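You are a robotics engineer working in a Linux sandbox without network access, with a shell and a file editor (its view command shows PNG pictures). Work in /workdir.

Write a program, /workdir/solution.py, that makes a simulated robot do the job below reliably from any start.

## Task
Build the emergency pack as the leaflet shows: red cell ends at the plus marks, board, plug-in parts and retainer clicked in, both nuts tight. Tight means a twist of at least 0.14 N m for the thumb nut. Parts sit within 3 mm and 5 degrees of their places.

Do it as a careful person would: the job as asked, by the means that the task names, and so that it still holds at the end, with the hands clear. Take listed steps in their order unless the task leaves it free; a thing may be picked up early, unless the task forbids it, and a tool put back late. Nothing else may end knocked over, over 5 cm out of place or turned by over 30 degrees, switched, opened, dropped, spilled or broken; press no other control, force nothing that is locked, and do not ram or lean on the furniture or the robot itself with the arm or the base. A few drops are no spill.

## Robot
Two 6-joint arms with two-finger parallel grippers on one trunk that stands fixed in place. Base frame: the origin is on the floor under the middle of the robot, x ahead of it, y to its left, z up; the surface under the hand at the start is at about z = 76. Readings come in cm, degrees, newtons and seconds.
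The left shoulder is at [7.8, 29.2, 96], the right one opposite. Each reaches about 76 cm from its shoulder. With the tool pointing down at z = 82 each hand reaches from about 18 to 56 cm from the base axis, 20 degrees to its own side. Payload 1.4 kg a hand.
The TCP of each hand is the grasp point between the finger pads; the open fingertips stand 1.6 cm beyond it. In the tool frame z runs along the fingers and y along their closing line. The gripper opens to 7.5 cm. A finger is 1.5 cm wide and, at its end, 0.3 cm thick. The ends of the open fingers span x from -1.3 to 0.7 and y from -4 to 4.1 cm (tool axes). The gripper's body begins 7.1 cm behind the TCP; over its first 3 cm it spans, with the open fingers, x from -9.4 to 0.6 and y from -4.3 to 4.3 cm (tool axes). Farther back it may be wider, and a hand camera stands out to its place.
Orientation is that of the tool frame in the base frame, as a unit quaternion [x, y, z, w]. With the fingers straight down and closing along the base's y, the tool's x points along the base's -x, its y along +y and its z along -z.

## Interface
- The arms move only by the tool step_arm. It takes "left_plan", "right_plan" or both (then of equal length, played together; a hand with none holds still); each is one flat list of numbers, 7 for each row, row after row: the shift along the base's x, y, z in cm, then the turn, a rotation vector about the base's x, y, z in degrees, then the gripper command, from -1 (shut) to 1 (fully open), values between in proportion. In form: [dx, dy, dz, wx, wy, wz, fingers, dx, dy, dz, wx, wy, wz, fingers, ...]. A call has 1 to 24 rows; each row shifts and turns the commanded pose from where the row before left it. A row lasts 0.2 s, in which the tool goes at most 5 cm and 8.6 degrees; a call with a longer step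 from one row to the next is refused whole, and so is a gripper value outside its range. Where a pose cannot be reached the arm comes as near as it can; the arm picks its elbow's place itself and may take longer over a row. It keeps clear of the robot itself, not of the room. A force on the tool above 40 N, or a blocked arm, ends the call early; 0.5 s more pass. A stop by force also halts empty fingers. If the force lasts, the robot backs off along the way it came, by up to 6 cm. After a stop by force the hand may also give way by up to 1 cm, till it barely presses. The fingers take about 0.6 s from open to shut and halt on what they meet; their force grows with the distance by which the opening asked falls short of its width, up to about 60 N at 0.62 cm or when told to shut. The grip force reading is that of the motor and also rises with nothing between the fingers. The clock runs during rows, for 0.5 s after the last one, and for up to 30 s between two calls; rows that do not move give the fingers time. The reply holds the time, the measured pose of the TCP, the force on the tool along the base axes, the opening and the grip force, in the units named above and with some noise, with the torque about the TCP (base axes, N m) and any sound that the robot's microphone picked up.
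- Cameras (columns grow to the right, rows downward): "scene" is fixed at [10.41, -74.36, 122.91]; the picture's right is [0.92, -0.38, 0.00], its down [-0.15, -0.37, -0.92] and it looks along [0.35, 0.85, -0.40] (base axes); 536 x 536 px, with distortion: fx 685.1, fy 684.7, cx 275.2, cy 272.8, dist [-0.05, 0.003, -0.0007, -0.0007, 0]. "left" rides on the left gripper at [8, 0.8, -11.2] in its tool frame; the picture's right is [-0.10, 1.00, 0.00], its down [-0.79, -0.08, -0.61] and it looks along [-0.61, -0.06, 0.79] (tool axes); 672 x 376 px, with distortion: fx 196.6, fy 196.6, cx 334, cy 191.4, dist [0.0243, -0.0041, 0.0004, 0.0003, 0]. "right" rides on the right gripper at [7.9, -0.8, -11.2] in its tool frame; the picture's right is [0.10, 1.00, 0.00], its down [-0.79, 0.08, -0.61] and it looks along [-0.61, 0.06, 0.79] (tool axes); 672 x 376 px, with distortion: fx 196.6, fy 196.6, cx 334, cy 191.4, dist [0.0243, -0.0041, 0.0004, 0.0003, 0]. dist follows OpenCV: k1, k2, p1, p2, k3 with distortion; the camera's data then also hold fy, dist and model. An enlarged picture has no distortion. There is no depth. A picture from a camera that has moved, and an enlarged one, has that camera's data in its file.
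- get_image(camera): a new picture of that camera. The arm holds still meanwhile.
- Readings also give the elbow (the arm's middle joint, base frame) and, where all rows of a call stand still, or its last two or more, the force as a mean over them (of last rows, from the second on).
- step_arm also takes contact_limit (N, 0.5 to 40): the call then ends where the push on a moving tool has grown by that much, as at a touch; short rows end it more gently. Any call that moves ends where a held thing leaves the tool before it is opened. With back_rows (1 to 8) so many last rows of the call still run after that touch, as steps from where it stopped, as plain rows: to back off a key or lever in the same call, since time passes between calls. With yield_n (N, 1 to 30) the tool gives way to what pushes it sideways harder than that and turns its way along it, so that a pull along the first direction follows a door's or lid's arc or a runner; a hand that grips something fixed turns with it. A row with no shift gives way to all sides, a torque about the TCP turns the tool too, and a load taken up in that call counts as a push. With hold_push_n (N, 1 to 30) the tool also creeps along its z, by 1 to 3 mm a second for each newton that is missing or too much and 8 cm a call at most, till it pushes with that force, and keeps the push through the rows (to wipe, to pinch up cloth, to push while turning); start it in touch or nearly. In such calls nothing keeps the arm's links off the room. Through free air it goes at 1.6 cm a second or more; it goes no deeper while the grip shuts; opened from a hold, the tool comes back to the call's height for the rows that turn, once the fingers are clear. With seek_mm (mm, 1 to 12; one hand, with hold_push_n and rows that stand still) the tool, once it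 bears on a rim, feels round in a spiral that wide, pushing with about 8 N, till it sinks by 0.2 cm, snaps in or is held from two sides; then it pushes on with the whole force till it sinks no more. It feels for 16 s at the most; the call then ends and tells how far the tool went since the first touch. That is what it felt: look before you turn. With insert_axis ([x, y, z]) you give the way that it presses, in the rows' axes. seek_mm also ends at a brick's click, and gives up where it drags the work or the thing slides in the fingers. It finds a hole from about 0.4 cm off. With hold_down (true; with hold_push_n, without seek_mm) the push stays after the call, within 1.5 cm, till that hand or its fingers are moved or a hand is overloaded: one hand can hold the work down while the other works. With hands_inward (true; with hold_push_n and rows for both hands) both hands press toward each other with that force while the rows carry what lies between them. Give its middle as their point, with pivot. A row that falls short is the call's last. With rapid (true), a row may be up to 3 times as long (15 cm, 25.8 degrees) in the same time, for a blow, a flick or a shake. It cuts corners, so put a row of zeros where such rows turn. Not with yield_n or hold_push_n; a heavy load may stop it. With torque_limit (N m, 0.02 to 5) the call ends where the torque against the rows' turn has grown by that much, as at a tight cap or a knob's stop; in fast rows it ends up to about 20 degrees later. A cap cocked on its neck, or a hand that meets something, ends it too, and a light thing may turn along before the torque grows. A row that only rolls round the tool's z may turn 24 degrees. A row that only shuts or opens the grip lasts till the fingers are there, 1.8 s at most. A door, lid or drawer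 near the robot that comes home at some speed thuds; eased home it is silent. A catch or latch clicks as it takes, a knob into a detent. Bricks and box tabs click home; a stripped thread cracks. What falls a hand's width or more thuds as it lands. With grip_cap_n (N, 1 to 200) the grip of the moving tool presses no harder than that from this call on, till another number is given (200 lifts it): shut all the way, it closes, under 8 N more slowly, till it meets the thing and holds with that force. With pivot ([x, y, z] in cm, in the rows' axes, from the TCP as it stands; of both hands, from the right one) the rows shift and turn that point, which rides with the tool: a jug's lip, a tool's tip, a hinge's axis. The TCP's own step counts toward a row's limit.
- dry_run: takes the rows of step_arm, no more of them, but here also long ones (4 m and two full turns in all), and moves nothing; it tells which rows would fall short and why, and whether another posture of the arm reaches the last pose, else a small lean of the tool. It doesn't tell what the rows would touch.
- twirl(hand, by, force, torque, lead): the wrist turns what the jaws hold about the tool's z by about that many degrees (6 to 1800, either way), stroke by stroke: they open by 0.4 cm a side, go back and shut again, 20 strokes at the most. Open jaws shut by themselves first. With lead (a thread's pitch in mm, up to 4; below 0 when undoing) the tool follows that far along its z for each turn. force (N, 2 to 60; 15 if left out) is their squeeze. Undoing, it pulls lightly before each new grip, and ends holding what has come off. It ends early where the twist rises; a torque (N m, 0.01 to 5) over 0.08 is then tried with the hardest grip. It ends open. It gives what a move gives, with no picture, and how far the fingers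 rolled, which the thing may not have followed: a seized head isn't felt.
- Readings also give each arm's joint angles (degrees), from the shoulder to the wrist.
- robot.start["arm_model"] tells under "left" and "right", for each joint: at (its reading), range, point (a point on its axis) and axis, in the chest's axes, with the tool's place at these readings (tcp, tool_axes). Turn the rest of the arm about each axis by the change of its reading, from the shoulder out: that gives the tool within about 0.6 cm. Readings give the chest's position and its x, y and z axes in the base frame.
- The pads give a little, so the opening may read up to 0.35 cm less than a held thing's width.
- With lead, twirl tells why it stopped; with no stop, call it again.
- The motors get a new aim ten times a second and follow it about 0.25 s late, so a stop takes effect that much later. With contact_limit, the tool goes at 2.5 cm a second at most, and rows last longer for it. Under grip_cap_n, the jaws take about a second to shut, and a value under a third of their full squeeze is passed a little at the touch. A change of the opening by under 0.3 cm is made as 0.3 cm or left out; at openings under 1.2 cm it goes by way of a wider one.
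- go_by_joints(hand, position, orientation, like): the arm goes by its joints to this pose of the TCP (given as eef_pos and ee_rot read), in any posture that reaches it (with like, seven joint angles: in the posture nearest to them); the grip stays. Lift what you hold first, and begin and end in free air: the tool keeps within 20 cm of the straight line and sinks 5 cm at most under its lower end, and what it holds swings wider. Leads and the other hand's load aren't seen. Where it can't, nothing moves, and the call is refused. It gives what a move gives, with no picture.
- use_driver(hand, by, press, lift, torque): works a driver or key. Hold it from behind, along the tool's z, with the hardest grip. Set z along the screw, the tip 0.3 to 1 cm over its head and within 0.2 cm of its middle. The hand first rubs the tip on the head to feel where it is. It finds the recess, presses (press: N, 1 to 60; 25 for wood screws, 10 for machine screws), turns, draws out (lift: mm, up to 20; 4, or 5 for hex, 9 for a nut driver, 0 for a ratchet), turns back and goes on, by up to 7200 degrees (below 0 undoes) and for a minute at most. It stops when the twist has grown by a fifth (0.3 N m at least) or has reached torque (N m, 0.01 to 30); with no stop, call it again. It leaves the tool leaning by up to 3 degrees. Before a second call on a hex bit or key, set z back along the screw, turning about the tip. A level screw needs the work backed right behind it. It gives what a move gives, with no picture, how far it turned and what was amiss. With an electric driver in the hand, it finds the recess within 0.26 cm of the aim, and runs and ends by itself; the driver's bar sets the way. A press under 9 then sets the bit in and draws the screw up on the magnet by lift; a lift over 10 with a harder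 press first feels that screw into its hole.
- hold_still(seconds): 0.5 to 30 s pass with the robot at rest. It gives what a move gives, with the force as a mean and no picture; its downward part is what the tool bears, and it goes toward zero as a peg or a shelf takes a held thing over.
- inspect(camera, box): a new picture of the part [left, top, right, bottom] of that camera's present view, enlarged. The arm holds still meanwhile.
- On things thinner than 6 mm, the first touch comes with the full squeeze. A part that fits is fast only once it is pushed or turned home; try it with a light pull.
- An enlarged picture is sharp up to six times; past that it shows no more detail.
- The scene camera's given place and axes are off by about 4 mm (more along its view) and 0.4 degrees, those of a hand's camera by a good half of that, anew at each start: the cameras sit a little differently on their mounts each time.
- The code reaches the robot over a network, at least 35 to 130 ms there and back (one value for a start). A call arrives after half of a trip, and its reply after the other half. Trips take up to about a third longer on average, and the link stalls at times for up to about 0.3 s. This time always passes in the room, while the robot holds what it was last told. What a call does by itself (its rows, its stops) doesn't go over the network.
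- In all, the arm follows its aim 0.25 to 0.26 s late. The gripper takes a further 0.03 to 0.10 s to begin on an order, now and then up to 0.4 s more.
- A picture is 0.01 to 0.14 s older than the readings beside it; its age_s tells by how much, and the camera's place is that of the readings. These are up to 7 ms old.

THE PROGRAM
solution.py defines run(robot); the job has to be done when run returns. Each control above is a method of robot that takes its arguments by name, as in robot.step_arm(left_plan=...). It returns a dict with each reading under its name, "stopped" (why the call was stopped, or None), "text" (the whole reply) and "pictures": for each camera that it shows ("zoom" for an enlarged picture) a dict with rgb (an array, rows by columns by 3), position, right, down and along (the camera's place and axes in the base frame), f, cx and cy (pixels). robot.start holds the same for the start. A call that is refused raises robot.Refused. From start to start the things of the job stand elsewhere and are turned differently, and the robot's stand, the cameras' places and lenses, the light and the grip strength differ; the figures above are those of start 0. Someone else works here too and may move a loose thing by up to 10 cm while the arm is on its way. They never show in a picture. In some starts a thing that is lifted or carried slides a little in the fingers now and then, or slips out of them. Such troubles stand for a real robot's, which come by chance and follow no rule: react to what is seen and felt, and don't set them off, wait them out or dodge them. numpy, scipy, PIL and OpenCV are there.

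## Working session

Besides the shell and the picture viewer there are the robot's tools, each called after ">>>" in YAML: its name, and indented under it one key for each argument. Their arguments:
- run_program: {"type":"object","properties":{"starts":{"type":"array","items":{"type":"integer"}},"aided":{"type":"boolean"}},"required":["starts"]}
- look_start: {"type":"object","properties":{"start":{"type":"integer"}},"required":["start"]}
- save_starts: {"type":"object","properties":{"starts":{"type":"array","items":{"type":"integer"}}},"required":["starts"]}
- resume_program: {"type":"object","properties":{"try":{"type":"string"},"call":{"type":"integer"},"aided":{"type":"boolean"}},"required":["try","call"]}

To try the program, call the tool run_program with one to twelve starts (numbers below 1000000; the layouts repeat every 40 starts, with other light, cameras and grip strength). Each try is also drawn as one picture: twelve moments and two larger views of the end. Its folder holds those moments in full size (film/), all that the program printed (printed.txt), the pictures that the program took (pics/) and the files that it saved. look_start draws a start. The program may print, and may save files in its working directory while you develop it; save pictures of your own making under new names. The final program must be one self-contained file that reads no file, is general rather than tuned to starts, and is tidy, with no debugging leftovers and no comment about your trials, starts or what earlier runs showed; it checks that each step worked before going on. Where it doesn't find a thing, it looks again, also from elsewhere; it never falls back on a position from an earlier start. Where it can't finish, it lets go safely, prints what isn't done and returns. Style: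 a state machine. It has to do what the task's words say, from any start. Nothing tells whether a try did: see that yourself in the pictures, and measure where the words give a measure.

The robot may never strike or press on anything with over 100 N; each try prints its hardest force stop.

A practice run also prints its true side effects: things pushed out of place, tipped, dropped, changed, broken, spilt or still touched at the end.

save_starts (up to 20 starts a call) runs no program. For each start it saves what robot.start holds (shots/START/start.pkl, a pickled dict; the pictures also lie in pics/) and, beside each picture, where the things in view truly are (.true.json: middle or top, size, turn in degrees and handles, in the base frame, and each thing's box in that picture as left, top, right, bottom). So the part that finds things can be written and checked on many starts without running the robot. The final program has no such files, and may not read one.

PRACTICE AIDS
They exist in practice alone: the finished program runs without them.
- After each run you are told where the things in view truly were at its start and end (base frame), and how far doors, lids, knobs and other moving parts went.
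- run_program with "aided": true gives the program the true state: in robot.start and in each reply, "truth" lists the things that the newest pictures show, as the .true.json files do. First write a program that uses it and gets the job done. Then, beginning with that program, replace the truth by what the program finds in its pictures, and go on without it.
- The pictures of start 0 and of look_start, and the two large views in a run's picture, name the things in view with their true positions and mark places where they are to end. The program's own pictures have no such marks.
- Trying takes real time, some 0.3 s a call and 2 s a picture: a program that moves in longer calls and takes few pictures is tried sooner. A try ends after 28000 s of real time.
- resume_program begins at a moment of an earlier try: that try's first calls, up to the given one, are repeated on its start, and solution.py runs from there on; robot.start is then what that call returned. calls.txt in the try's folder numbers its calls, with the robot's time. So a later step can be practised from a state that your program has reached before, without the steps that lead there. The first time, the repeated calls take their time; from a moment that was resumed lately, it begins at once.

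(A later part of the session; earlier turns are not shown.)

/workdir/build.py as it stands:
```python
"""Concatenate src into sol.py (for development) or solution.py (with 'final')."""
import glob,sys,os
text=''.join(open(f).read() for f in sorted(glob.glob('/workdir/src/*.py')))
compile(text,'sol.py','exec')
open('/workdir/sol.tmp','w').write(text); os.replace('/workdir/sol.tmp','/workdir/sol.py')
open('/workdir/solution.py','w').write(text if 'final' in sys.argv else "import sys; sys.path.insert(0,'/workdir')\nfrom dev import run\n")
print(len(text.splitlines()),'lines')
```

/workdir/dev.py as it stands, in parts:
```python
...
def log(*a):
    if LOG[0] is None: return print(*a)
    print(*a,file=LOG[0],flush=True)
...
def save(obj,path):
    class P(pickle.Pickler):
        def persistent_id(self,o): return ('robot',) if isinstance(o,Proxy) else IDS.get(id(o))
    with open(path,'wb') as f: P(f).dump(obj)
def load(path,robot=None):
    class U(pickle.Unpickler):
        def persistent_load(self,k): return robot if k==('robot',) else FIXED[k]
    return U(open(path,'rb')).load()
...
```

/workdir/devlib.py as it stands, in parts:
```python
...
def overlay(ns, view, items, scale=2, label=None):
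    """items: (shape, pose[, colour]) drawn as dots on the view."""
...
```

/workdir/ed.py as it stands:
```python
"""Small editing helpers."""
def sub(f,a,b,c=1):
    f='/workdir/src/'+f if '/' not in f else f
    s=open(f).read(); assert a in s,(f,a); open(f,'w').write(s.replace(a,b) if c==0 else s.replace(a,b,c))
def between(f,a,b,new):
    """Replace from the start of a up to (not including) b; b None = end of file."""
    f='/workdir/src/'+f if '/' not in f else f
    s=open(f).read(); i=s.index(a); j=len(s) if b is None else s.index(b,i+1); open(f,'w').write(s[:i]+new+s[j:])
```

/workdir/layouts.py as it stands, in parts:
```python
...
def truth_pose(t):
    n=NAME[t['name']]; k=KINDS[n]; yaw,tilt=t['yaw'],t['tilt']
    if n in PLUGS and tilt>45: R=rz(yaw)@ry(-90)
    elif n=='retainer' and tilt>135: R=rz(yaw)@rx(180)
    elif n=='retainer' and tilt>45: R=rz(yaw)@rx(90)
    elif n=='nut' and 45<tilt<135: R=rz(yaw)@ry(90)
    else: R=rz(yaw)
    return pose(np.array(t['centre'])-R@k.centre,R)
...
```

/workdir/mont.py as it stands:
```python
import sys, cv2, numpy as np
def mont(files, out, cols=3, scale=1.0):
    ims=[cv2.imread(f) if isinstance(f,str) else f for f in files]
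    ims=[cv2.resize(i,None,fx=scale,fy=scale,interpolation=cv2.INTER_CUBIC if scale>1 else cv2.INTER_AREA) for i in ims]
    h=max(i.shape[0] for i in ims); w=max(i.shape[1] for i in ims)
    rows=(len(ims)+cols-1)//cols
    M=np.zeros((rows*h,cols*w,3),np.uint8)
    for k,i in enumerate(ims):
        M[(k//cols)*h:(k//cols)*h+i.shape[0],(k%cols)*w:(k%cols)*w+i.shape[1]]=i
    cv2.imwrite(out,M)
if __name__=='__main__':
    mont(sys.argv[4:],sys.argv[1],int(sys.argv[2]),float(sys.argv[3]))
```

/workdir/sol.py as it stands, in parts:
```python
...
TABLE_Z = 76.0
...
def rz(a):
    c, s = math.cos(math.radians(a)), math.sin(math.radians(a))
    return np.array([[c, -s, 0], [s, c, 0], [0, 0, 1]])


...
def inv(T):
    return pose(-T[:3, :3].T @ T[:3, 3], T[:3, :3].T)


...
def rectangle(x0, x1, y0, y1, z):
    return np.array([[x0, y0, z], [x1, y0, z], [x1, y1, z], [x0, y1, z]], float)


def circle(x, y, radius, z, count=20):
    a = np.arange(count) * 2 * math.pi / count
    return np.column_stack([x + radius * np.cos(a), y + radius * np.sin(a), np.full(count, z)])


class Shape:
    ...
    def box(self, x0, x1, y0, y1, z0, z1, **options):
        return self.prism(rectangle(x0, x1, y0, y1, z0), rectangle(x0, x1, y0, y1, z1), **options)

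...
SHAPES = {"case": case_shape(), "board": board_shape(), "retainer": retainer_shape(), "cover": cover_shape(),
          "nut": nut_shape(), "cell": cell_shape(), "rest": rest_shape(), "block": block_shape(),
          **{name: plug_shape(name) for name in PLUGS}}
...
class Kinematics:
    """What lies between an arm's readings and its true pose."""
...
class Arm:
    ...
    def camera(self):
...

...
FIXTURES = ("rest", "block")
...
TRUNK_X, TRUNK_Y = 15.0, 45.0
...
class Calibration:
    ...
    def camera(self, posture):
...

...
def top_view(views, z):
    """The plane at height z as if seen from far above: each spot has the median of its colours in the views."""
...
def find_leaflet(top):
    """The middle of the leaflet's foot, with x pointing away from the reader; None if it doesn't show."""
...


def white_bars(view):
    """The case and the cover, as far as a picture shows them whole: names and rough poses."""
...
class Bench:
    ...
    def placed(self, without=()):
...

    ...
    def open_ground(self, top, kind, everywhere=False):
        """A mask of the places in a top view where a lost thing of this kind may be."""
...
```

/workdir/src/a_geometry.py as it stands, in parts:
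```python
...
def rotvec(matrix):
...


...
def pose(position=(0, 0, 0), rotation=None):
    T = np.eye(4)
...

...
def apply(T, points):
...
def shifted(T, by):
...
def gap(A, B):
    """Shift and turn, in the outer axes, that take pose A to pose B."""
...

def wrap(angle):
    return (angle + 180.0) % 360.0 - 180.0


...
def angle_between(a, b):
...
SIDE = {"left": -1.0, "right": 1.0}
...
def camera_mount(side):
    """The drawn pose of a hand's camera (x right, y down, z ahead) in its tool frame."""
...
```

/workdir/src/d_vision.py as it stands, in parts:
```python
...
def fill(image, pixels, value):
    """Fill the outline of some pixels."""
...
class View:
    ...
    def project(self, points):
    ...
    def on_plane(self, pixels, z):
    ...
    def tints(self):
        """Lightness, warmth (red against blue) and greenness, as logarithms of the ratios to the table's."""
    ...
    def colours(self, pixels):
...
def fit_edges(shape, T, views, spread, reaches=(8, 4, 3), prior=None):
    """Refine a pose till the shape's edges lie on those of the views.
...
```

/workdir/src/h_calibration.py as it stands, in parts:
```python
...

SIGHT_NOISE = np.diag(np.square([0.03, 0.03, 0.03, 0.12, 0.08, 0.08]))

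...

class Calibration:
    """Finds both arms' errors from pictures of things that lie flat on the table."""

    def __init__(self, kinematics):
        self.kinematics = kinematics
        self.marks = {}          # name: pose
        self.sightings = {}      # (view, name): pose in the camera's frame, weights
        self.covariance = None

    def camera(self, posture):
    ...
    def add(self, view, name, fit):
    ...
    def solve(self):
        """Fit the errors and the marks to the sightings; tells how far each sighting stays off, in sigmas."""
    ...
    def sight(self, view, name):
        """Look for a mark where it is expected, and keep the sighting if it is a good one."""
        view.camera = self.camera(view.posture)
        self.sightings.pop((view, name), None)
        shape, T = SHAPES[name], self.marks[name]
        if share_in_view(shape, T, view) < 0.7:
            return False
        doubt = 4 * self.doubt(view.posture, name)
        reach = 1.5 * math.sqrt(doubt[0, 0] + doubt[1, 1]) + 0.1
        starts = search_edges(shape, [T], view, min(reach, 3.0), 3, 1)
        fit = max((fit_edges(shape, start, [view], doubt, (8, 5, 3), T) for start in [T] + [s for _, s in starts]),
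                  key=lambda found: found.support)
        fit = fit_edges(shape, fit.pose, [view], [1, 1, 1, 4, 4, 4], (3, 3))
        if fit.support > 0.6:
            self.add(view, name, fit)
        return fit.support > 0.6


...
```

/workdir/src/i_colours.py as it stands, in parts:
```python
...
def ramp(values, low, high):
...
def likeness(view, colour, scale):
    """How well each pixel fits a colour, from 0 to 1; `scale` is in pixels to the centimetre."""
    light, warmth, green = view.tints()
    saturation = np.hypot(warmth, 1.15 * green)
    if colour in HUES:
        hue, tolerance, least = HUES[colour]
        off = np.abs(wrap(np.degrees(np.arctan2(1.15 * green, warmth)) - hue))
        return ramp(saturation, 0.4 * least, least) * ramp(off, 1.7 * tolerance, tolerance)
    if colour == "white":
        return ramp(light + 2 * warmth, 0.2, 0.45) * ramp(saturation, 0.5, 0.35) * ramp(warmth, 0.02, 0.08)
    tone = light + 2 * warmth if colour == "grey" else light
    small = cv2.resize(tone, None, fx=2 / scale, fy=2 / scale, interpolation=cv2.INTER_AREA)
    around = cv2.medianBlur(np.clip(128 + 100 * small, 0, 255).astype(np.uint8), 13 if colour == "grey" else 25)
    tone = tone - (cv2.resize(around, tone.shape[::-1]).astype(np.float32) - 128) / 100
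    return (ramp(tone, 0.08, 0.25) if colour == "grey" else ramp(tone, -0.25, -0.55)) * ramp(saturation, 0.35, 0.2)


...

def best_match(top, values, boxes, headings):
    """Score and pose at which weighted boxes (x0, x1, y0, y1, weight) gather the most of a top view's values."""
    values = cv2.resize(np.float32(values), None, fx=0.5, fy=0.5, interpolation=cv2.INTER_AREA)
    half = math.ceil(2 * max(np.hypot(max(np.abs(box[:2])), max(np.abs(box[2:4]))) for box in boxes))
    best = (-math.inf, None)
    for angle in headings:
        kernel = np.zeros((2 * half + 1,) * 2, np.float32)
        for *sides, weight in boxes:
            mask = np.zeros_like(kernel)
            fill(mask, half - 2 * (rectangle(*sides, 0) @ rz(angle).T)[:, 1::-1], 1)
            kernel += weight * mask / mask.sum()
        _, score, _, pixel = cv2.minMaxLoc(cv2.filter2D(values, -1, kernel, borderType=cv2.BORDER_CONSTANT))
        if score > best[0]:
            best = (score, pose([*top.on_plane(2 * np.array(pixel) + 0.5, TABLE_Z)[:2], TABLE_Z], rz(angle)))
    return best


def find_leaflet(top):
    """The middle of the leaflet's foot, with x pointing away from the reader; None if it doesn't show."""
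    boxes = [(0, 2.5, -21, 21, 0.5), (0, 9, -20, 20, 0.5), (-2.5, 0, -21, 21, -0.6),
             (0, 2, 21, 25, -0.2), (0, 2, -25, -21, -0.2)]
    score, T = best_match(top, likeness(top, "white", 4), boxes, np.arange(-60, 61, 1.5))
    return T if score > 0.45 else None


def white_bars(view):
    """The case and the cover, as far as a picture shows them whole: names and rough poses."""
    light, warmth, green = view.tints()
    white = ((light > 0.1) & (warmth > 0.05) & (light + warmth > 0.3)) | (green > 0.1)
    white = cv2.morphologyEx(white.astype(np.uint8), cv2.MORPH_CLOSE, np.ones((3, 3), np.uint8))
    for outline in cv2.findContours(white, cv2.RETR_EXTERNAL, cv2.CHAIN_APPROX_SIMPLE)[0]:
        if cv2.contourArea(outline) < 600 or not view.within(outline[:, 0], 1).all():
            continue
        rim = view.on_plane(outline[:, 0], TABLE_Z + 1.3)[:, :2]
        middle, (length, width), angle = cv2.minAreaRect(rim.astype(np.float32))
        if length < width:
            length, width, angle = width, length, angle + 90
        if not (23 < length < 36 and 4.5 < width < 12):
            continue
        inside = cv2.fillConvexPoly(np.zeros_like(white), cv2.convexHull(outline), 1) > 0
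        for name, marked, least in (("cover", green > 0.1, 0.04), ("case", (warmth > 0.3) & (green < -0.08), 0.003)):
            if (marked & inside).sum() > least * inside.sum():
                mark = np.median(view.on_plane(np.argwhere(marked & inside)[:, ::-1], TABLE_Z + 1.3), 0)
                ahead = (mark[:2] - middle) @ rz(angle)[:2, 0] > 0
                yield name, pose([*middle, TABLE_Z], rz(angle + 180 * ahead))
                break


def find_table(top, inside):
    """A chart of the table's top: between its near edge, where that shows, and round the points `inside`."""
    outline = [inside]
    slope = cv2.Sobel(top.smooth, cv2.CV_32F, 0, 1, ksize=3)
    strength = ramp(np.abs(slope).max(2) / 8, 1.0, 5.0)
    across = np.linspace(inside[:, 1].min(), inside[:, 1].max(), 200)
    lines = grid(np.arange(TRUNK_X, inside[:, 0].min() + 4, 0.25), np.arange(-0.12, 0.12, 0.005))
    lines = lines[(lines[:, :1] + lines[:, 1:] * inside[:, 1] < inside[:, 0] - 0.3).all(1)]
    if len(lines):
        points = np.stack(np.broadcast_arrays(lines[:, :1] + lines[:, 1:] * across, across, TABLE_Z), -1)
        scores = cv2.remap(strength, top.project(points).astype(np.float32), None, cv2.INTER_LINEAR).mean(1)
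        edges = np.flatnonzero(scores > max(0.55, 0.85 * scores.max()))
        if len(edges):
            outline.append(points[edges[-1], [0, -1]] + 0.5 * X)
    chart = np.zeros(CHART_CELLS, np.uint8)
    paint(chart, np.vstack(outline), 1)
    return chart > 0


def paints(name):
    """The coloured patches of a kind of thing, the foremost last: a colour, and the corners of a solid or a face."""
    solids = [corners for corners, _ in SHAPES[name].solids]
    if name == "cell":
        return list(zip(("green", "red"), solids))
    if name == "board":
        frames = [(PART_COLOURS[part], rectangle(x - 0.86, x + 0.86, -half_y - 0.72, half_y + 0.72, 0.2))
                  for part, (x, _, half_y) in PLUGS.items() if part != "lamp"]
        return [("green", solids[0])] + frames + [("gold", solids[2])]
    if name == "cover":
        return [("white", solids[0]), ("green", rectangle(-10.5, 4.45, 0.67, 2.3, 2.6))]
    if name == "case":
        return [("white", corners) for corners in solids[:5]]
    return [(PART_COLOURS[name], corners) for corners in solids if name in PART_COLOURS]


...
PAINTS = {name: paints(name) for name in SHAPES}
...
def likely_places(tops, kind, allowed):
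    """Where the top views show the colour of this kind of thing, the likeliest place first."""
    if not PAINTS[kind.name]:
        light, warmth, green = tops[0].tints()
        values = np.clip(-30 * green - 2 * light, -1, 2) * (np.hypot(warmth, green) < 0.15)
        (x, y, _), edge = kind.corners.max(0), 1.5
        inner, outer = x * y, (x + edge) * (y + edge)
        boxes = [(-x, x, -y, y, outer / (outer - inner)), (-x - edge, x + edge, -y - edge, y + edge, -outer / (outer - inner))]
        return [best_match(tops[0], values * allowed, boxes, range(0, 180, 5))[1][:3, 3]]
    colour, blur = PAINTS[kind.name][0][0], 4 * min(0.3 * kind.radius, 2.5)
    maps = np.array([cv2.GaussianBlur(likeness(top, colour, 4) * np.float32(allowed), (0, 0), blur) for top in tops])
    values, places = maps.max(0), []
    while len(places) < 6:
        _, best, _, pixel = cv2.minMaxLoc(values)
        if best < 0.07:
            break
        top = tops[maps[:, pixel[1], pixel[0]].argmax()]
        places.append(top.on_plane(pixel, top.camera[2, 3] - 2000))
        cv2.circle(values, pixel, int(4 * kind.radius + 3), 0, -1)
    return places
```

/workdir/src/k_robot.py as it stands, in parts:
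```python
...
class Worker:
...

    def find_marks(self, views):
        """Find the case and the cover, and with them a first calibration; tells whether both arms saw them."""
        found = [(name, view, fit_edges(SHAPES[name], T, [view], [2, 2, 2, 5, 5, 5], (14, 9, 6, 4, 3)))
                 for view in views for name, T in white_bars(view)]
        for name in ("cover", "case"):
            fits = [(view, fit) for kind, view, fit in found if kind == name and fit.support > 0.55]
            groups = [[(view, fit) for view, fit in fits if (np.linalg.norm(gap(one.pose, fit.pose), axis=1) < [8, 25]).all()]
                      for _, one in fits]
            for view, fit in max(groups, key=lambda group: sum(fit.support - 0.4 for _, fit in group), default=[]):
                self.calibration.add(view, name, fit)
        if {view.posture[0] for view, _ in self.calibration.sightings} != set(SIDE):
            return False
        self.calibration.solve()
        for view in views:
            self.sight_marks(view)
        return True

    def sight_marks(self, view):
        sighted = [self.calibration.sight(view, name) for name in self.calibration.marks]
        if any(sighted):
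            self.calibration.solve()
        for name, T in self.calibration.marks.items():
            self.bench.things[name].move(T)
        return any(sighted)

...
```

View /workdir/tmp/m.png

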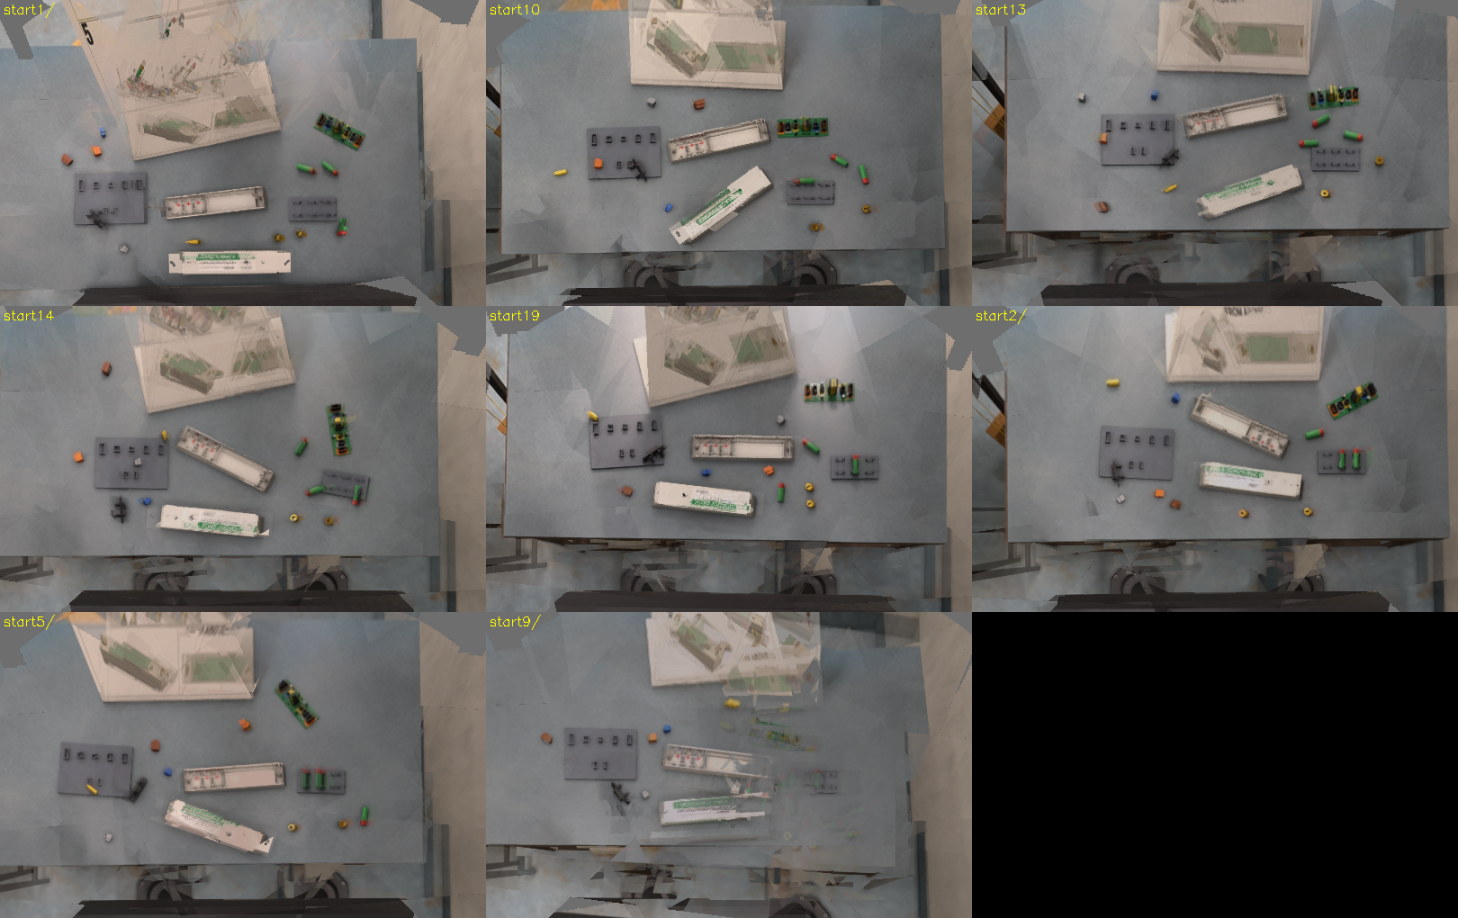

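```bash
cd /workdir && cat > tmp/t2.py <<'E'
from dev import *
from mont import mont
job,_,_,truth=load('runs/023_start9/st/0056_CALIBRATE.pkl'); w=job.worker
print(truth['cover'],truth['case'])
for a in w.arms: print(a.kinematics.errors[:6],(inv(camera_mount(a.side))@a.kinematics.seat)[:3,3],rotvec(inv(camera_mount(a.side))@a.kinematics.seat)); a.kinematics.errors=Kinematics.USUAL.copy()
w.calibration.marks={}; w.calibration.sightings={}
ims=[]
for k,v in enumerate(job.views):
    v.camera=w.calibration.camera(v.posture)
    for name,T in white_bars(v):
        f=fit_edges(SHAPES[name],T,[v],[2,2,2,5,5,5],(14,9,6,4,3))
        print(k,v.posture[0],name,round(f.support,2),f.count,T[:3,3],f.pose[:3,3],rotvec(f.pose))
        ims.append(devlib.overlay(vars(sol),v,[(SHAPES[name],f.pose)],1,f'{k} {name}'))
mont(ims,'tmp/m.png',4,0.55)
E
./py tmp/t2.py
```

```text
[{'name': 'pack cover', 'centre': [39.6, 5.5, 77.3], 'size': [28.0, 5.8, 2.6], 'yaw': -85.0, 'tilt': 0, 'foot_top_z': [76.0, 78.6]}] [{'name': 'pack case', 'centre': [52.5, 4.6, 78.5], 'size': [28.0, 5.8, 5.0], 'yaw': -97.0, 'tilt': 0, 'foot_top_z': [76.0, 81.0]}]
[-0.05  0.2  -0.08  0.4  -1.53 -1.61] [-0.22 -0.07  0.18] [-0.    0.01  0.15]
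[ 0.42 -2.98 -0.58 10.73  0.8   3.39] [-0.16 -0.16 -0.08] [-0.18  0.09  0.06]
0 left case 0.69 77 [52.92  6.42 76.  ] [52.51  6.44 75.91] [  1.55  -0.62 -95.17]
3 left case 0.49 206 [53.76  6.86 76.  ] [52.84  7.35 76.97] [  3.83  -2.43 -95.99]
6 left case 0.62 282 [53.27  3.39 76.  ] [52.82  4.5  76.68] [  1.88  -1.24 -96.61]
9 left case 0.51 220 [53.06  3.01 76.  ] [53.03  3.38 76.1 ] [  0.77  -1.2  -97.36]
23 right cover 0.81 221 [39.67  6.15 76.  ] [40.29  6.47 74.19] [  9.05  -6.7  -83.85]
```

View /workdir/tmp/m.png

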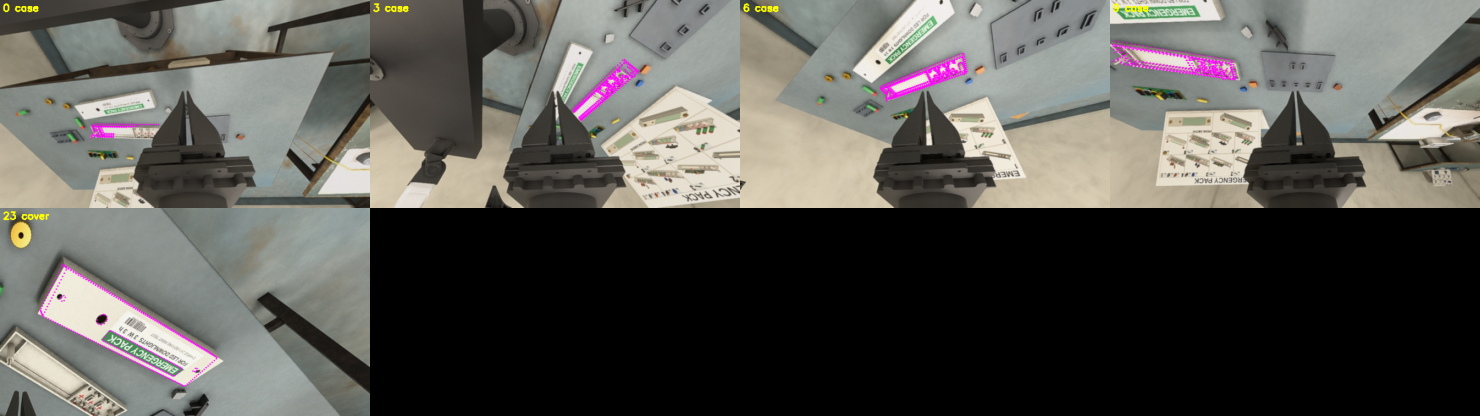

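```bash
cd /workdir && cat > tmp/t3.py <<'E'
from dev import *
from mont import mont
job,_,_,truth=load('runs/023_start9/st/0056_CALIBRATE.pkl'); w=job.worker
for a in w.arms: a.kinematics.errors=Kinematics.USUAL.copy(); print(a.table_colour)
ims=[]
for k in (0,3,6,7,15,18,21,24):
    view=job.views[k]; view.camera=w.calibration.camera(view.posture)
    light, warmth, green = view.tints()
    white = ((light > 0.1) & (warmth > 0.05) & (light + warmth > 0.3)) | (green > 0.1)
    im=view.rgb[:,:,::-1].copy(); im[white]=im[white]//2+np.uint8([0,0,120]); im[green>0.1]=(0,255,0); ims.append(im)
mont(ims,'tmp/m.png',3,0.7)
E
./py tmp/t3.py
```

```text
[140.1  144.94 139.76]
[151.22 159.01 153.75]
```

View /workdir/tmp/m.png

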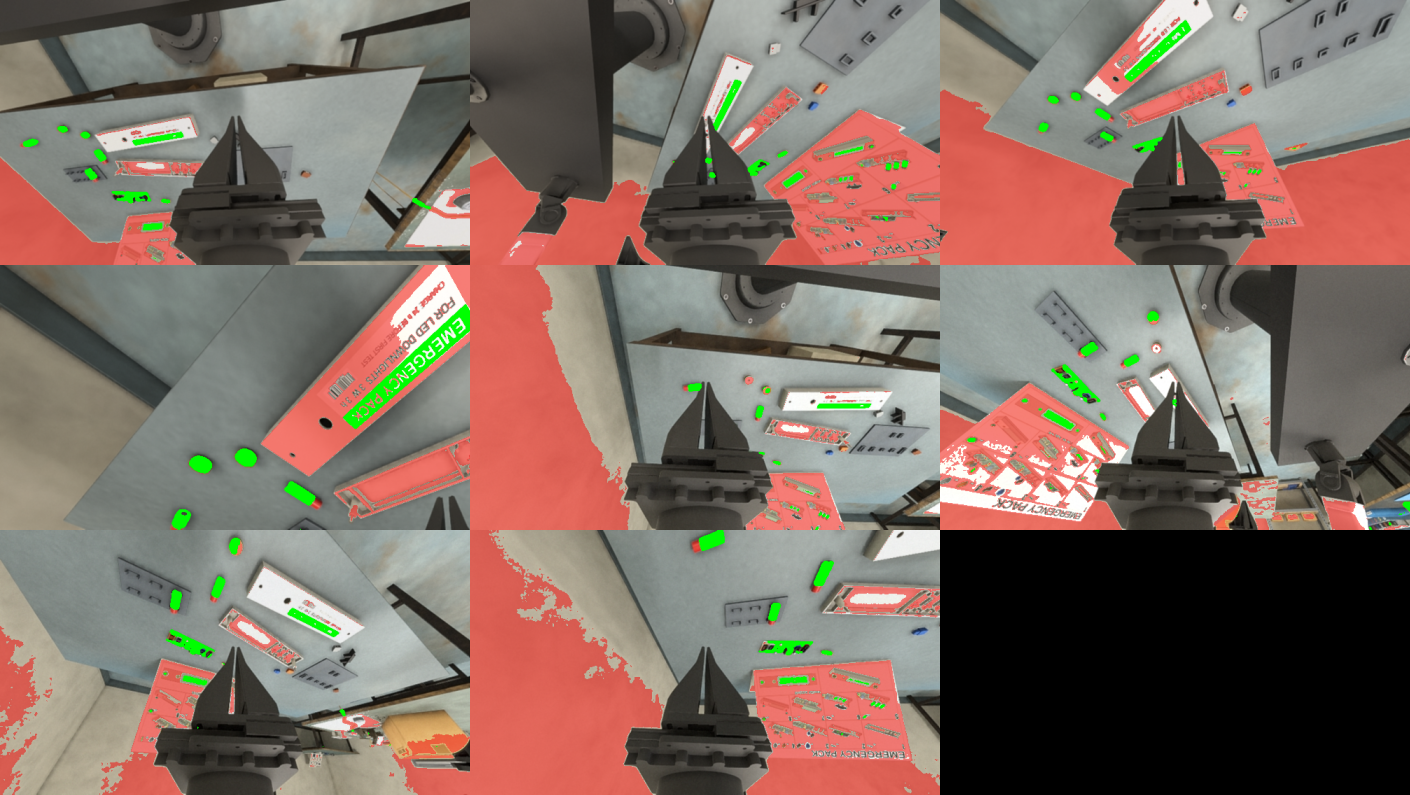

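```bash
cd /workdir && cat > tmp/e.py <<'E'
from ed import *
between('i_colours.py','def white_bars(view):','        if cv2.contourArea(outline)','''def white_outlines(view):
    light, warmth, green = view.tints()
    glaring = view.smooth.min(2) > 218
    for white in ((light > 0.1) & (warmth > 0.05) & (light + warmth > 0.3), light + warmth > 0.42):
        white = cv2.morphologyEx(np.uint8(white | glaring | (green > 0.1)), cv2.MORPH_CLOSE, np.ones((3, 3), np.uint8))
        yield from cv2.findContours(white, cv2.RETR_EXTERNAL, cv2.CHAIN_APPROX_SIMPLE)[0]


def white_bars(view):
    """The case and the cover, as far as a picture shows them whole: names and rough poses."""
    _, warmth, green = view.tints()
    for outline in white_outlines(view):
''')
sub('i_colours.py','np.zeros_like(white), cv2.convexHull','np.zeros(green.shape, np.uint8), cv2.convexHull')
sub('i_colours.py','''        return ramp(light + 2 * warmth, 0.2, 0.45) * ramp(saturation, 0.5, 0.35) * ramp(warmth, 0.02, 0.08)
''','''        white = ramp(light + 2 * warmth, 0.2, 0.45) * ramp(saturation, 0.5, 0.35) * ramp(warmth, 0.02, 0.08)
        return np.maximum(white, ramp(view.smooth.min(2), 205, 225))
''')
sub('h_calibration.py','''class Calibration:
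''','''def rough_sightings(view):
    """The best fits of the case and the cover in a picture from an arm whose errors are not known yet."""
    found = {}
    for name, T in white_bars(view):
        starts = [T @ pose([0, aside, up]) for aside, up in ((0, 0), (0.6, 0), (-0.6, 0), (0, -1.2), (0, 1.2))]
        found.setdefault(name, []).extend(fit_edges(SHAPES[name], start, [view], [2, 2, 1.5, 2.5, 2.5, 4], (10, 6, 4, 3))
                                          for start in starts)
    return {name: max(fits, key=lambda fit: fit.support) for name, fits in found.items()}


class Calibration:
''')
between('k_robot.py','    def find_marks(','    def sight_marks(','''    def find_marks(self, views):
        """Find the case and the cover, and with them a first calibration; tells whether both arms saw them."""
        for arm in self.arms:
            arm.kinematics.errors = Kinematics.USUAL.copy()
        self.calibration = Calibration({arm.side: arm.kinematics for arm in self.arms})
        for view in views:
            view.camera = self.calibration.camera(view.posture)
        found = [(name, view, fit) for view in views for name, fit in rough_sightings(view).items()]
        for name, least in MARKS.items():
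            fits = [(view, fit) for kind, view, fit in found if kind == name and fit.support > least]
            groups = [[(view, fit) for view, fit in fits if alike(one.pose, fit.pose, 5, 20)] for _, one in fits]
            for view, fit in max(groups, key=lambda group: sum(fit.support - 0.4 for _, fit in group), default=[]):
                self.calibration.add(view, name, fit)
        if len(self.calibration.marks) < len(MARKS):
            return False
        self.calibration.solve()
        for view in views:
            self.sight_marks(view)
        sides = [view.posture[0] for (view, _), miss in self.calibration.solve().items() if miss < 8]
        return all(sides.count(side) >= 3 for side in SIDE)

''')
sub('h_calibration.py','SIGHT_NOISE =','MARKS = {"cover": 0.7, "case": 0.58}         # and the share of their edges that has to show\nSIGHT_NOISE =')
sub('h_calibration.py','''        if fit.support > 0.6:
            self.add(view, name, fit)
        return fit.support > 0.6''','''        if fit.support > MARKS[name]:
            self.add(view, name, fit)
        return fit.support > MARKS[name]''')
sub('a_geometry.py','def wrap(angle):','''def alike(A, B, shift, turn):
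    return bool((np.linalg.norm(gap(A, B), axis=1) < [shift, turn]).all())


def wrap(angle):''')
E
PYTHONPATH=. python3 tmp/e.py; python3 build.py; cat > tmp/t2.py <<'E'
from dev import *
for f in sorted(glob.glob('runs/023_start*/st/*CALIBRATE.pkl')+glob.glob('runs/013_start*/st/*CALIBRATE.pkl')):
    job,_,_,truth=load(f); w=job.worker; t0=time.time()
    fin=load(glob.glob(os.path.dirname(f)+'/*LOCATE.pkl')[0])[0].worker
    S=[]
    import sol
    rs=sol.rough_sightings
    def spy(v):
        o=rs(v); S.extend(f'{v.posture[0][0]}{n[:2]}{x.support:.2f}/{angle_between(x.pose[:3,2],Z):.0f}' for n,x in o.items()); return o
    sol.rough_sightings=spy
    for a,o in zip(w.arms,fin.arms):
        if len(a.kinematics.errors)!=24: print('old')
    ok=w.find_marks(job.views); sol.rough_sightings=rs
    m=w.calibration.solve()
    print(f[5:16],ok,f'{time.time()-t0:.0f}s',' '.join(S)); print('    ',[(s,np.sort([x for (v,_),x in m.items() if v.posture[0]==s]).round()) for s in SIDE],[(a.kinematics.errors[:6]-o.kinematics.errors[:6]).round(1) for a,o in zip(w.arms,fin.arms)])
E
./py tmp/t2.py 2>&1 | sed 's/array//g; s/\. */ /g' | cut -c1-330
```

```text
2158 lines
old
old
013_start0/ True 8s lca0 62/1 lco0 87/1 lco0 81/1 lca0 63/1 rca0 66/2 rco0 93/1 rca0 64/1 rca0 68/1
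     [('left', ([2 , 2 , 3 , 3 , 4 , 4 , 5 ])), ('right', ([1 , 1 , 1 , 2 , 2 , 5 ]))] [([-0 4,  2 5, -2 3, -0 5, -0 6, -1 3]), ([-0 8, -1 1,  1 1, -0 8,  0 1, -0 1])]
old
old
013_start16 True 5s lca0 57/2 lco0 94/1 lco0 87/2 rca0 60/1 rco0 86/2 rca0 62/2 rco0 95/4
     [('left', ([1 , 2 , 2 , 2 , 4 ])), ('right', ([1 , 1 , 1 , 2 , 3 , 9 ]))] [([ 0 9,  0 7, -0 1, -0 3,  0 , -0 4]), ([-1 ,  0 6, -0 9,  0 1, -0 1,  0 1])]
old
old
013_start7/ True 5s lco0 93/1 lco0 97/1 lca0 67/2 rco0 80/2 rca0 61/1 rco0 92/1
     [('left', ([1 , 1 , 1 , 1 , 1 , 1 ])), ('right', ([1 , 1 , 1 , 2 , 2 , 3 ]))] [([-0 3, -0 1, -0 1,  0 3, -0 1, -0 2]), ([ 0 4,  1 2, -1 3,  0 8,  0 1,  0 1])]
023_start1/ True 8s lca0 66/3 lco0 99/1 lco0 99/2 lca0 48/1 lco0 90/3 rca0 64/1 rco0 94/2 rco0 95/2 rco0 92/4 rca0 67/2 rca0 75/1
     [('left', ([1 , 1 , 1 , 1 , 2 , 3 , 5 ])), ('right', ([1 , 2 , 2 , 2 , 2 , 2 , 5 ]))] [([ 0 5,  0 3,  0 , -0 1, -0 ,  0 3]), ([ 0 2,  0 , -0 7,  0 9, -0 ,  0 1])]
023_start10 True 6s lco0 86/2 lca0 75/2 lca0 65/2 rca0 63/1 rco0 96/1 rca0 74/2 rco0 94/2 rco0 94/3
     [('left', ([1 , 2 , 2 , 3 , 4 , 9 ])), ('right', ([1 , 1 , 1 , 1 , 2 , 2 , 3 ]))] [([ 0 4, -0 5,  1 3, -0 7,  0 4,  0 2]), ([-0 4, -0 8,  0 3,  0 2, -0 3, -0 ])]
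023_start13 True 6s lca0 78/0 lco0 97/3 lco0 98/1 lco0 98/1 lca0 69/2 lca0 48/0 rca0 45/1 rco0 97/1 rco0 86/0 rca0 74/0 rca0 72/1
     [('left', ([1 , 1 , 1 , 3 , 4 ])), ('right', ([1 , 1 , 1 , 1 , 1 , 1 , 2 , 2 ]))] [([ 0 , -0 9,  0 5, -0 , -0 1, -0 4]), ([-0 1, -0 4, -0 3,  1 5,  0 1,  0 2])]
023_start14 True 8s lca0 77/1 lco0 80/1 lco0 96/4 lca0 62/1 rca0 70/2 rco0 92/2 rco0 91/5 rco0 93/1 rca0 66/1
     [('left', ([1 , 1 , 1 , 2 , 2 , 3 , 5 , 5 ])), ('right', ([1 , 1 , 2 , 2 , 2 , 3 , 3 , 3 , 5 ]))] [([-0 4, -0 5, -0 9,  0 7, -0 , -0 3]), ([ 0 1,  0 2, -1 7,  0 8, -0 2, -0 3])]
023_start19 True 5s lco0 89/1 lca0 59/1 rco0 78/1 rco0 88/4 rco0 81/5 rca0 61/2 rco0 24/0
     [('left', ([1 , 1 , 1 , 2 , 2 , 2 ])), ('right', ([2 , 3 , 3 , 4 , 5 ]))] [([-0 1, -0 5,  0 , -0 , -0 3, -0 6]), ([-0 8, -2 3,  0 5,  1 8, -0 4, -0 3])]
023_start2/ True 6s lco0 83/3 lco0 80/4 rco0 80/1 rca0 68/1 rco0 77/1 rca0 58/1 rca0 54/1
     [('left', ([1 , 1 , 2 , 2 , 4 ])), ('right', ([1 , 1 , 1 , 1 , 2 , 2 , 2 , 3 ]))] [([ 0 1, -0 4,  0 7, -0 5, -0 ,  0 1]), ([-0 1,  0 1, -0 4,  0 8, -0 1, -0 1])]
023_start5/ True 7s lca0 53/2 lco0 89/4 lco0 75/2 lca0 50/1 rca0 62/1 rco0 91/1 rco0 91/1 rca0 62/1
     [('left', ([1 , 2 , 2 , 2 , 3 , 4 , 5 , 7 ])), ('right', ([1 , 1 , 2 , 2 , 3 , 3 , 6 ]))] [([ 0 6, -1 ,  0 9, -0 5, -0 5, -0 4]), ([-0 4, -1 5,  1 7, -0 3, -0 2, -0 1])]
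023_start9/ True 5s lca0 68/1 lco0 92/2 lca0 48/1 lca0 55/1 lca0 48/1 rco0 88/2 rco0 94/0 rco0 96/1
     [('left', ([1 , 1 , 1 , 1 , 2 , 2 , 4 ])), ('right', ([1 , 1 , 1 , 4 ]))] [([-0 4,  0 3, -0 2,  0 1, -0 1, -0 4]), ([ -0 5,   2 8,   0 7, -11 2,  -0 9,  -3 ])]
```

```bash
cd /workdir && cat > tmp/t4.py <<'E'
from dev import *
from mont import mont
tops={}
for f in sorted(glob.glob('runs/023_start*/st/*LOCATE.pkl')+glob.glob('runs/013_start*/st/*LOCATE.pkl')):
    job,_,_,truth=load(f); w=job.worker
    for v in job.views: v.own_screens=2
    if '9/' in f:
        w.find_marks(job.views)
        for v in job.views: v.camera=w.calibration.camera(v.posture)
        job.bench.leaflet=find_leaflet(top_view(job.views,76))
    tops[f[9:16]]=([top_view(job.views,76+z) for z in (0,0.6,1.3)],truth,job.bench)
save(tops,'tmp/tops.pkl')
ims=[]
for k,(T,truth,b) in tops.items():
    light,warmth,green=T[1].tints()
    im=np.dstack([np.clip(128+light*300,0,255),np.clip(128+green*2000,0,255),np.clip(128+warmth*1000,0,255)]).astype(np.uint8)
    ims.append(cv2.cvtColor(im[:,:,1],cv2.COLOR_GRAY2BGR)[40:])
mont(ims,'tmp/m.png',3,0.8)
E
./py tmp/t4.py
```

```text
(no output)
```

View /workdir/tmp/m.png

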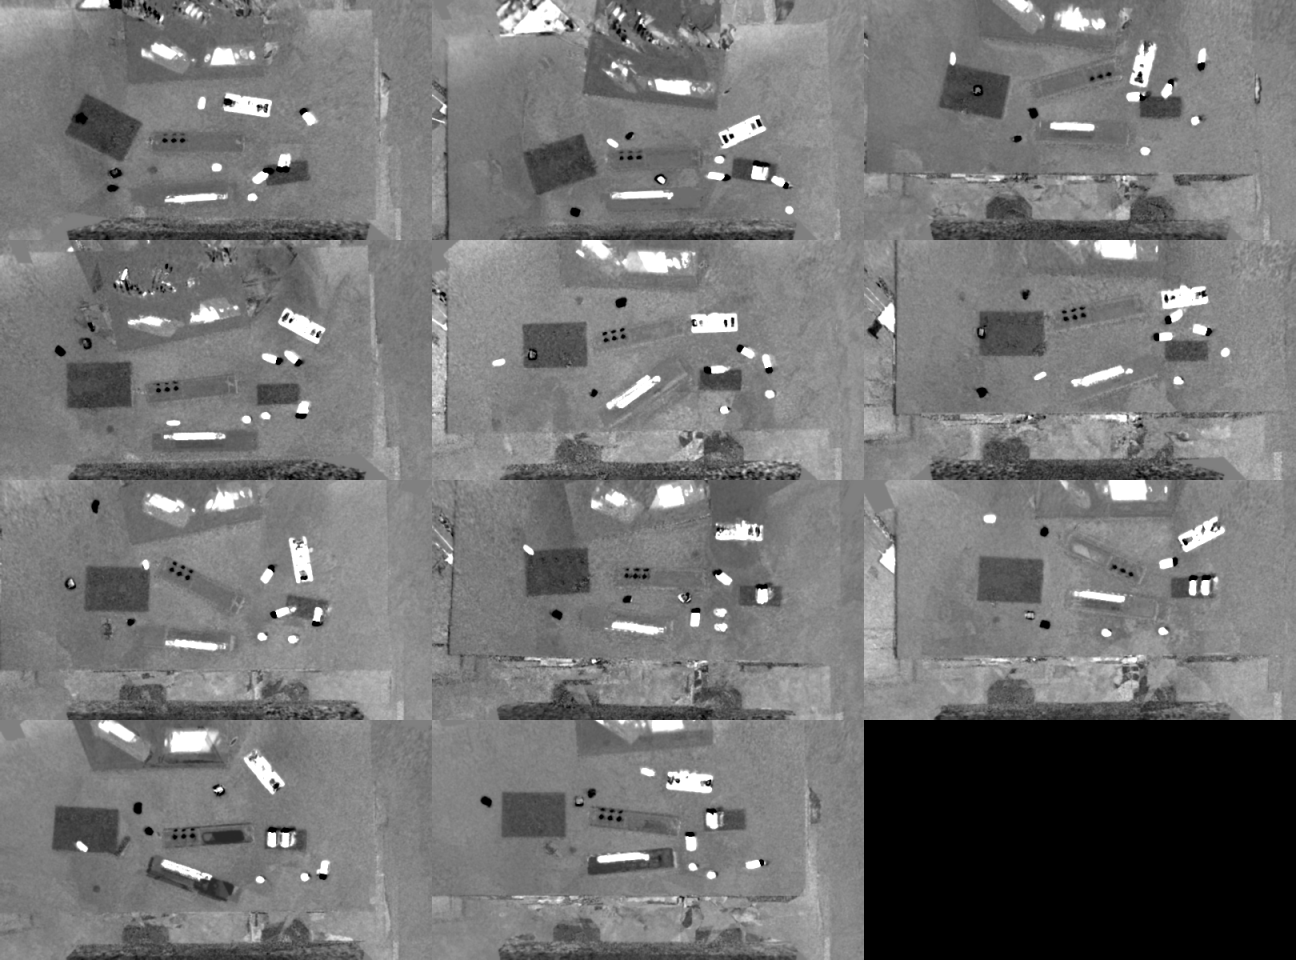

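```bash
cd /workdir && cat > tmp/e.py <<'E'
from ed import *
between('i_colours.py','def find_table(top, inside):','def paints(name):','''def first_edge(top, start, outward, span, reach):
    """How far from a line, going outward, a top view shows the first long straight edge; None if there is none."""
    along = np.cross(Z, outward)
    steps, offsets = np.arange(0, reach, 0.25), np.linspace(*sorted(span @ along), 150)
    strength = np.zeros(len(steps))
    for slope in np.arange(-0.03, 0.031, 0.005):
        depth = start + steps[:, None] + slope * (offsets - offsets.mean())
        points = depth[..., None] * outward + offsets[:, None] * along + TABLE_Z * Z
        inner, outer = (np.log(top.colours(top.project(points + k * outward)) + 8) for k in (-0.4, 0.4))
        strength = np.maximum(strength, np.percentile(np.abs(inner - outer).max(2), 35, axis=1))
    edges = np.flatnonzero(strength > 0.035)
    return steps[edges[0]] if len(edges) else None


def find_table(top, inside):
    """The corners of the table's top, as far as its edges show round some points that lie on it."""
    corners = np.array([inside.min(0), inside.max(0)]) * [1, 1, 0] + [[0, -15, 0], [0, 15, 0]]
    for row, axis, outward, limit in ((0, 0, -X, -TRUNK_X), (0, 1, -Y, 66), (1, 1, Y, 66)):
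        start = corners[row] @ outward
        way = first_edge(top, start + 1, outward, corners, limit - start - 1) if limit > start + 2 else None
        corners[row, axis] = (limit if way is None else start + way) * outward[axis]
    return corners


''')
between('i_colours.py','def best_match(top','def find_leaflet','''def best_matches(top, values, boxes, headings):
    """Scores and poses at which weighted boxes (x0, x1, y0, y1, weight) gather the most of a top view's values."""
    values = cv2.resize(np.float32(values), None, fx=0.5, fy=0.5, interpolation=cv2.INTER_AREA)
    half = math.ceil(2 * max(np.hypot(max(np.abs(box[:2])), max(np.abs(box[2:4]))) for box in boxes))
    scores = []
    for angle in headings:
        kernel = np.zeros((2 * half + 1,) * 2, np.float32)
        for *sides, weight in boxes:
            mask = np.zeros_like(kernel)
            fill(mask, half - 2 * (rectangle(*sides, 0) @ rz(angle).T)[:, 1::-1], 1)
            kernel += weight * mask / mask.sum()
        scores.append(cv2.filter2D(values, -1, kernel, borderType=cv2.BORDER_CONSTANT))
    best, angles = np.max(scores, 0), np.array(headings)[np.argmax(scores, 0)]
    while True:
        _, score, _, pixel = cv2.minMaxLoc(best)
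        yield score, pose([*top.on_plane(2 * np.array(pixel) + 0.5, TABLE_Z)[:2], TABLE_Z], rz(angles[pixel[::-1]]))
        cv2.circle(best, pixel, 6, -1, -1)


''')
sub('i_colours.py','best_match(top, likeness(top, "white", 4), boxes, np.arange(-60, 61, 1.5))','next(best_matches(top, likeness(top, "white", 4), boxes, np.arange(-60, 61, 1.5)))')
between('i_colours.py','    if not PAINTS[kind.name]:\n        light','    colour, blur =','''    if kind.name in FIXTURES:
        light, warmth, green = tops[0].tints()
        coloured = cv2.dilate(np.uint8((np.hypot(warmth, green) > 0.15) | (green > 0.03)), np.ones((3, 3), np.uint8))
        values = np.where(coloured, 0.3, np.clip(-35 * green - light, 0, 1)) * allowed
        (x, y, _), edge = kind.corners.max(0), 1.5
        ring = (x + edge) * (y + edge) - x * y
        boxes = [(-x, x, -y, y, 1 + x * y / ring), (-x - edge, x + edge, -y - edge, y + edge, -1 - x * y / ring)]
        matches = best_matches(tops[0], values, boxes, range(0, 180, 5))
        return [T[:3, 3] for score, T in itertools.islice(matches, 4) if score > 0.1]
''')
E
PYTHONPATH=. python3 tmp/e.py; python3 build.py; cat > tmp/t5.py <<'E'
from dev import *
from mont import mont
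tops=load('tmp/tops.pkl'); ims=[]
for k,(T,truth,b) in tops.items():
    inside=np.vstack([apply(b.things[n].pose,b.things[n].kind.hull) for n in('case','cover')]+[apply(b.leaflet,rectangle(0,10,-21,21,0))])
    c=find_table(T[0],inside); im=T[0].rgb[:,:,::-1].copy(); p=T[0].project(c+76*Z).astype(int); cv2.rectangle(im,tuple(p[0]),tuple(p[1]),(0,255,255),1); ims.append(im[40:])
    off=(b.case.middle-truth['case'][0]['centre'])*[1,1,0]; out=[]
    for name in ['board','block','rest','cell 1','cell 2','cell 3','nut 1','nut 2','selector','button','mains','fuse','retainer','lamp']:
        th=b.things[name]; allowed=b.open_ground(T[1],th.kind); m=np.zeros_like(allowed); fill(m,T[1].project(rectangle(c[0,0]-0.5,90,c[0,1],c[1,1],76)),1)
        P=likely_places(T[1:],th.kind,allowed*m); L=truth.get(th.kind.name,[])
        if not L: out.append(name[:4]+'?'); continue
        done=[t.middle for t in b.placed() if t.kind is th.kind]
        L=[t for t in L if all(np.linalg.norm(t['centre']+off-d)>0.5 for d in done)]
        D=np.array([[np.linalg.norm((p-t['centre']-off)[:2]) for t in L] for p in P]).reshape(-1,len(L)); ok=np.flatnonzero(D.min(1)<2) if len(P) else []
        out.append(f"{name[:4]}:{ok[0]}({D[ok[0]].min():.1f})" if len(ok) else f"{name[:4]}:MISS({D.min(initial=99):.1f})")
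        import layouts; t=L[D[ok[0]].argmin() if len(ok) else 0]; th.seen=shifted(layouts.truth_pose(t),off)
    print(k,c[:,:2].ravel().round(),' '.join(out))
mont(ims,'tmp/m.png',3,0.8)
E
cp tmp/tops.pkl tmp/tops.bak; ./py tmp/t5.py
```

```text
2167 lines
start0/ [ 19. -48.  71.  66.] boar:MISS(2.1) bloc:0(0.2) rest:0(0.6) cell:0(0.9) cell:0(1.0) cell:0(0.7) nut :0(0.2) nut :0(0.1) sele:0(0.3) butt:0(0.4) main:0(0.3) fuse:0(0.3) reta:0(0.3) lamp:4(0.3)
start16 [ 18. -57.  66.  62.] boar:0(1.8) bloc:0(1.3) rest:0(1.4) cell:0(0.6) cell:0(1.8) cell:0(0.8) nut :4(1.5) nut :4(0.7) sele:0(1.0) butt:5(1.1) main:MISS(56.3) fuse:0(0.9) reta:0(1.2) lamp:MISS(16.6)
start7/ [ 32. -53.  84.  66.] boar:MISS(2.9) bloc:0(0.3) rest:0(0.5) cell:0(1.0) cell:0(1.1) cell:0(1.0) nut :0(0.4) nut :0(0.3) sele:0(0.5) butt:0(0.5) main:0(0.7) fuse:0(0.2) reta:0(0.1) lamp:0(0.9)
start1/ [ 19. -48.  68.  66.] boar:0(0.9) bloc:0(1.1) rest:0(0.5) cell:0(1.5) cell:0(1.4) cell:0(1.6) nut :0(0.4) nut :0(0.6) sele:0(0.9) butt:0(0.4) main:0(0.6) fuse:0(1.1) reta:0(1.2) lamp:5(0.5)
start10 [ 26. -58.  81.  61.] boar:0(1.8) bloc:0(0.9) rest:0(0.4) cell:0(0.9) cell:0(1.2) cell:0(1.7) nut :0(0.9) nut :0(0.7) sele:0(0.1) butt:0(0.6) main:0(0.3) fuse:0(0.2) reta:0(0.7) lamp:0(0.3)
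start13 [ 32. -63.  85.  56.] boar:MISS(3.1) bloc:0(0.4) rest:0(0.1) cell:0(1.0) cell:0(1.1) cell:0(0.9) nut :0(0.7) nut :0(0.5) sele:0(0.4) butt:0(0.5) main:0(0.2) fuse:0(0.4) reta:0(0.2) lamp:1(0.9)
start14 [ 27. -53.  83.  66.] boar:0(1.4) bloc:0(0.4) rest:0(0.4) cell:0(1.1) cell:0(0.8) cell:0(0.8) nut :0(0.1) nut :0(0.0) sele:0(0.2) butt:0(0.3) main:0(0.6) fuse:0(0.2) reta:0(1.4) lamp:0(0.6)
start19 [ 31. -59.  85.  60.] boar:MISS(3.7) bloc:0(0.4) rest:0(1.2) cell:0(1.2) cell:0(1.1) cell:0(1.5) nut :0(0.4) nut :0(0.3) sele:0(0.5) butt:0(0.9) main:0(0.1) fuse:0(1.0) reta:0(0.7) lamp:0(0.8)
start2/ [ 32. -63.  84.  56.] boar:0(1.7) bloc:0(0.9) rest:0(0.5) cell:0(0.4) cell:0(0.2) cell:0(0.4) nut :1(0.2) nut :1(0.4) sele:0(0.2) butt:0(0.3) main:0(0.3) fuse:0(0.3) reta:0(0.8) lamp:0(0.2)
start5/ [ 26. -48.  80.  66.] boar:2(1.8) bloc:0(0.4) rest:0(0.2) cell:0(1.0) cell:0(0.1) cell:0(0.1) nut :0(0.4) nut :1(0.4) sele:0(0.1) butt:0(0.1) main:0(0.3) fuse:0(0.2) reta:0(1.2) lamp:1(0.1)
start9/ [ 31. -48.  87.  66.] boar:MISS(2.4) bloc:0(0.0) rest:0(0.2) cell:0(0.3) cell:0(0.7) cell:0(1.3) nut :1(0.2) nut :1(0.3) sele:0(0.2) butt:0(0.3) main:0(0.1) fuse:0(0.3) reta:0(0.3) lamp:2(0.4)
```

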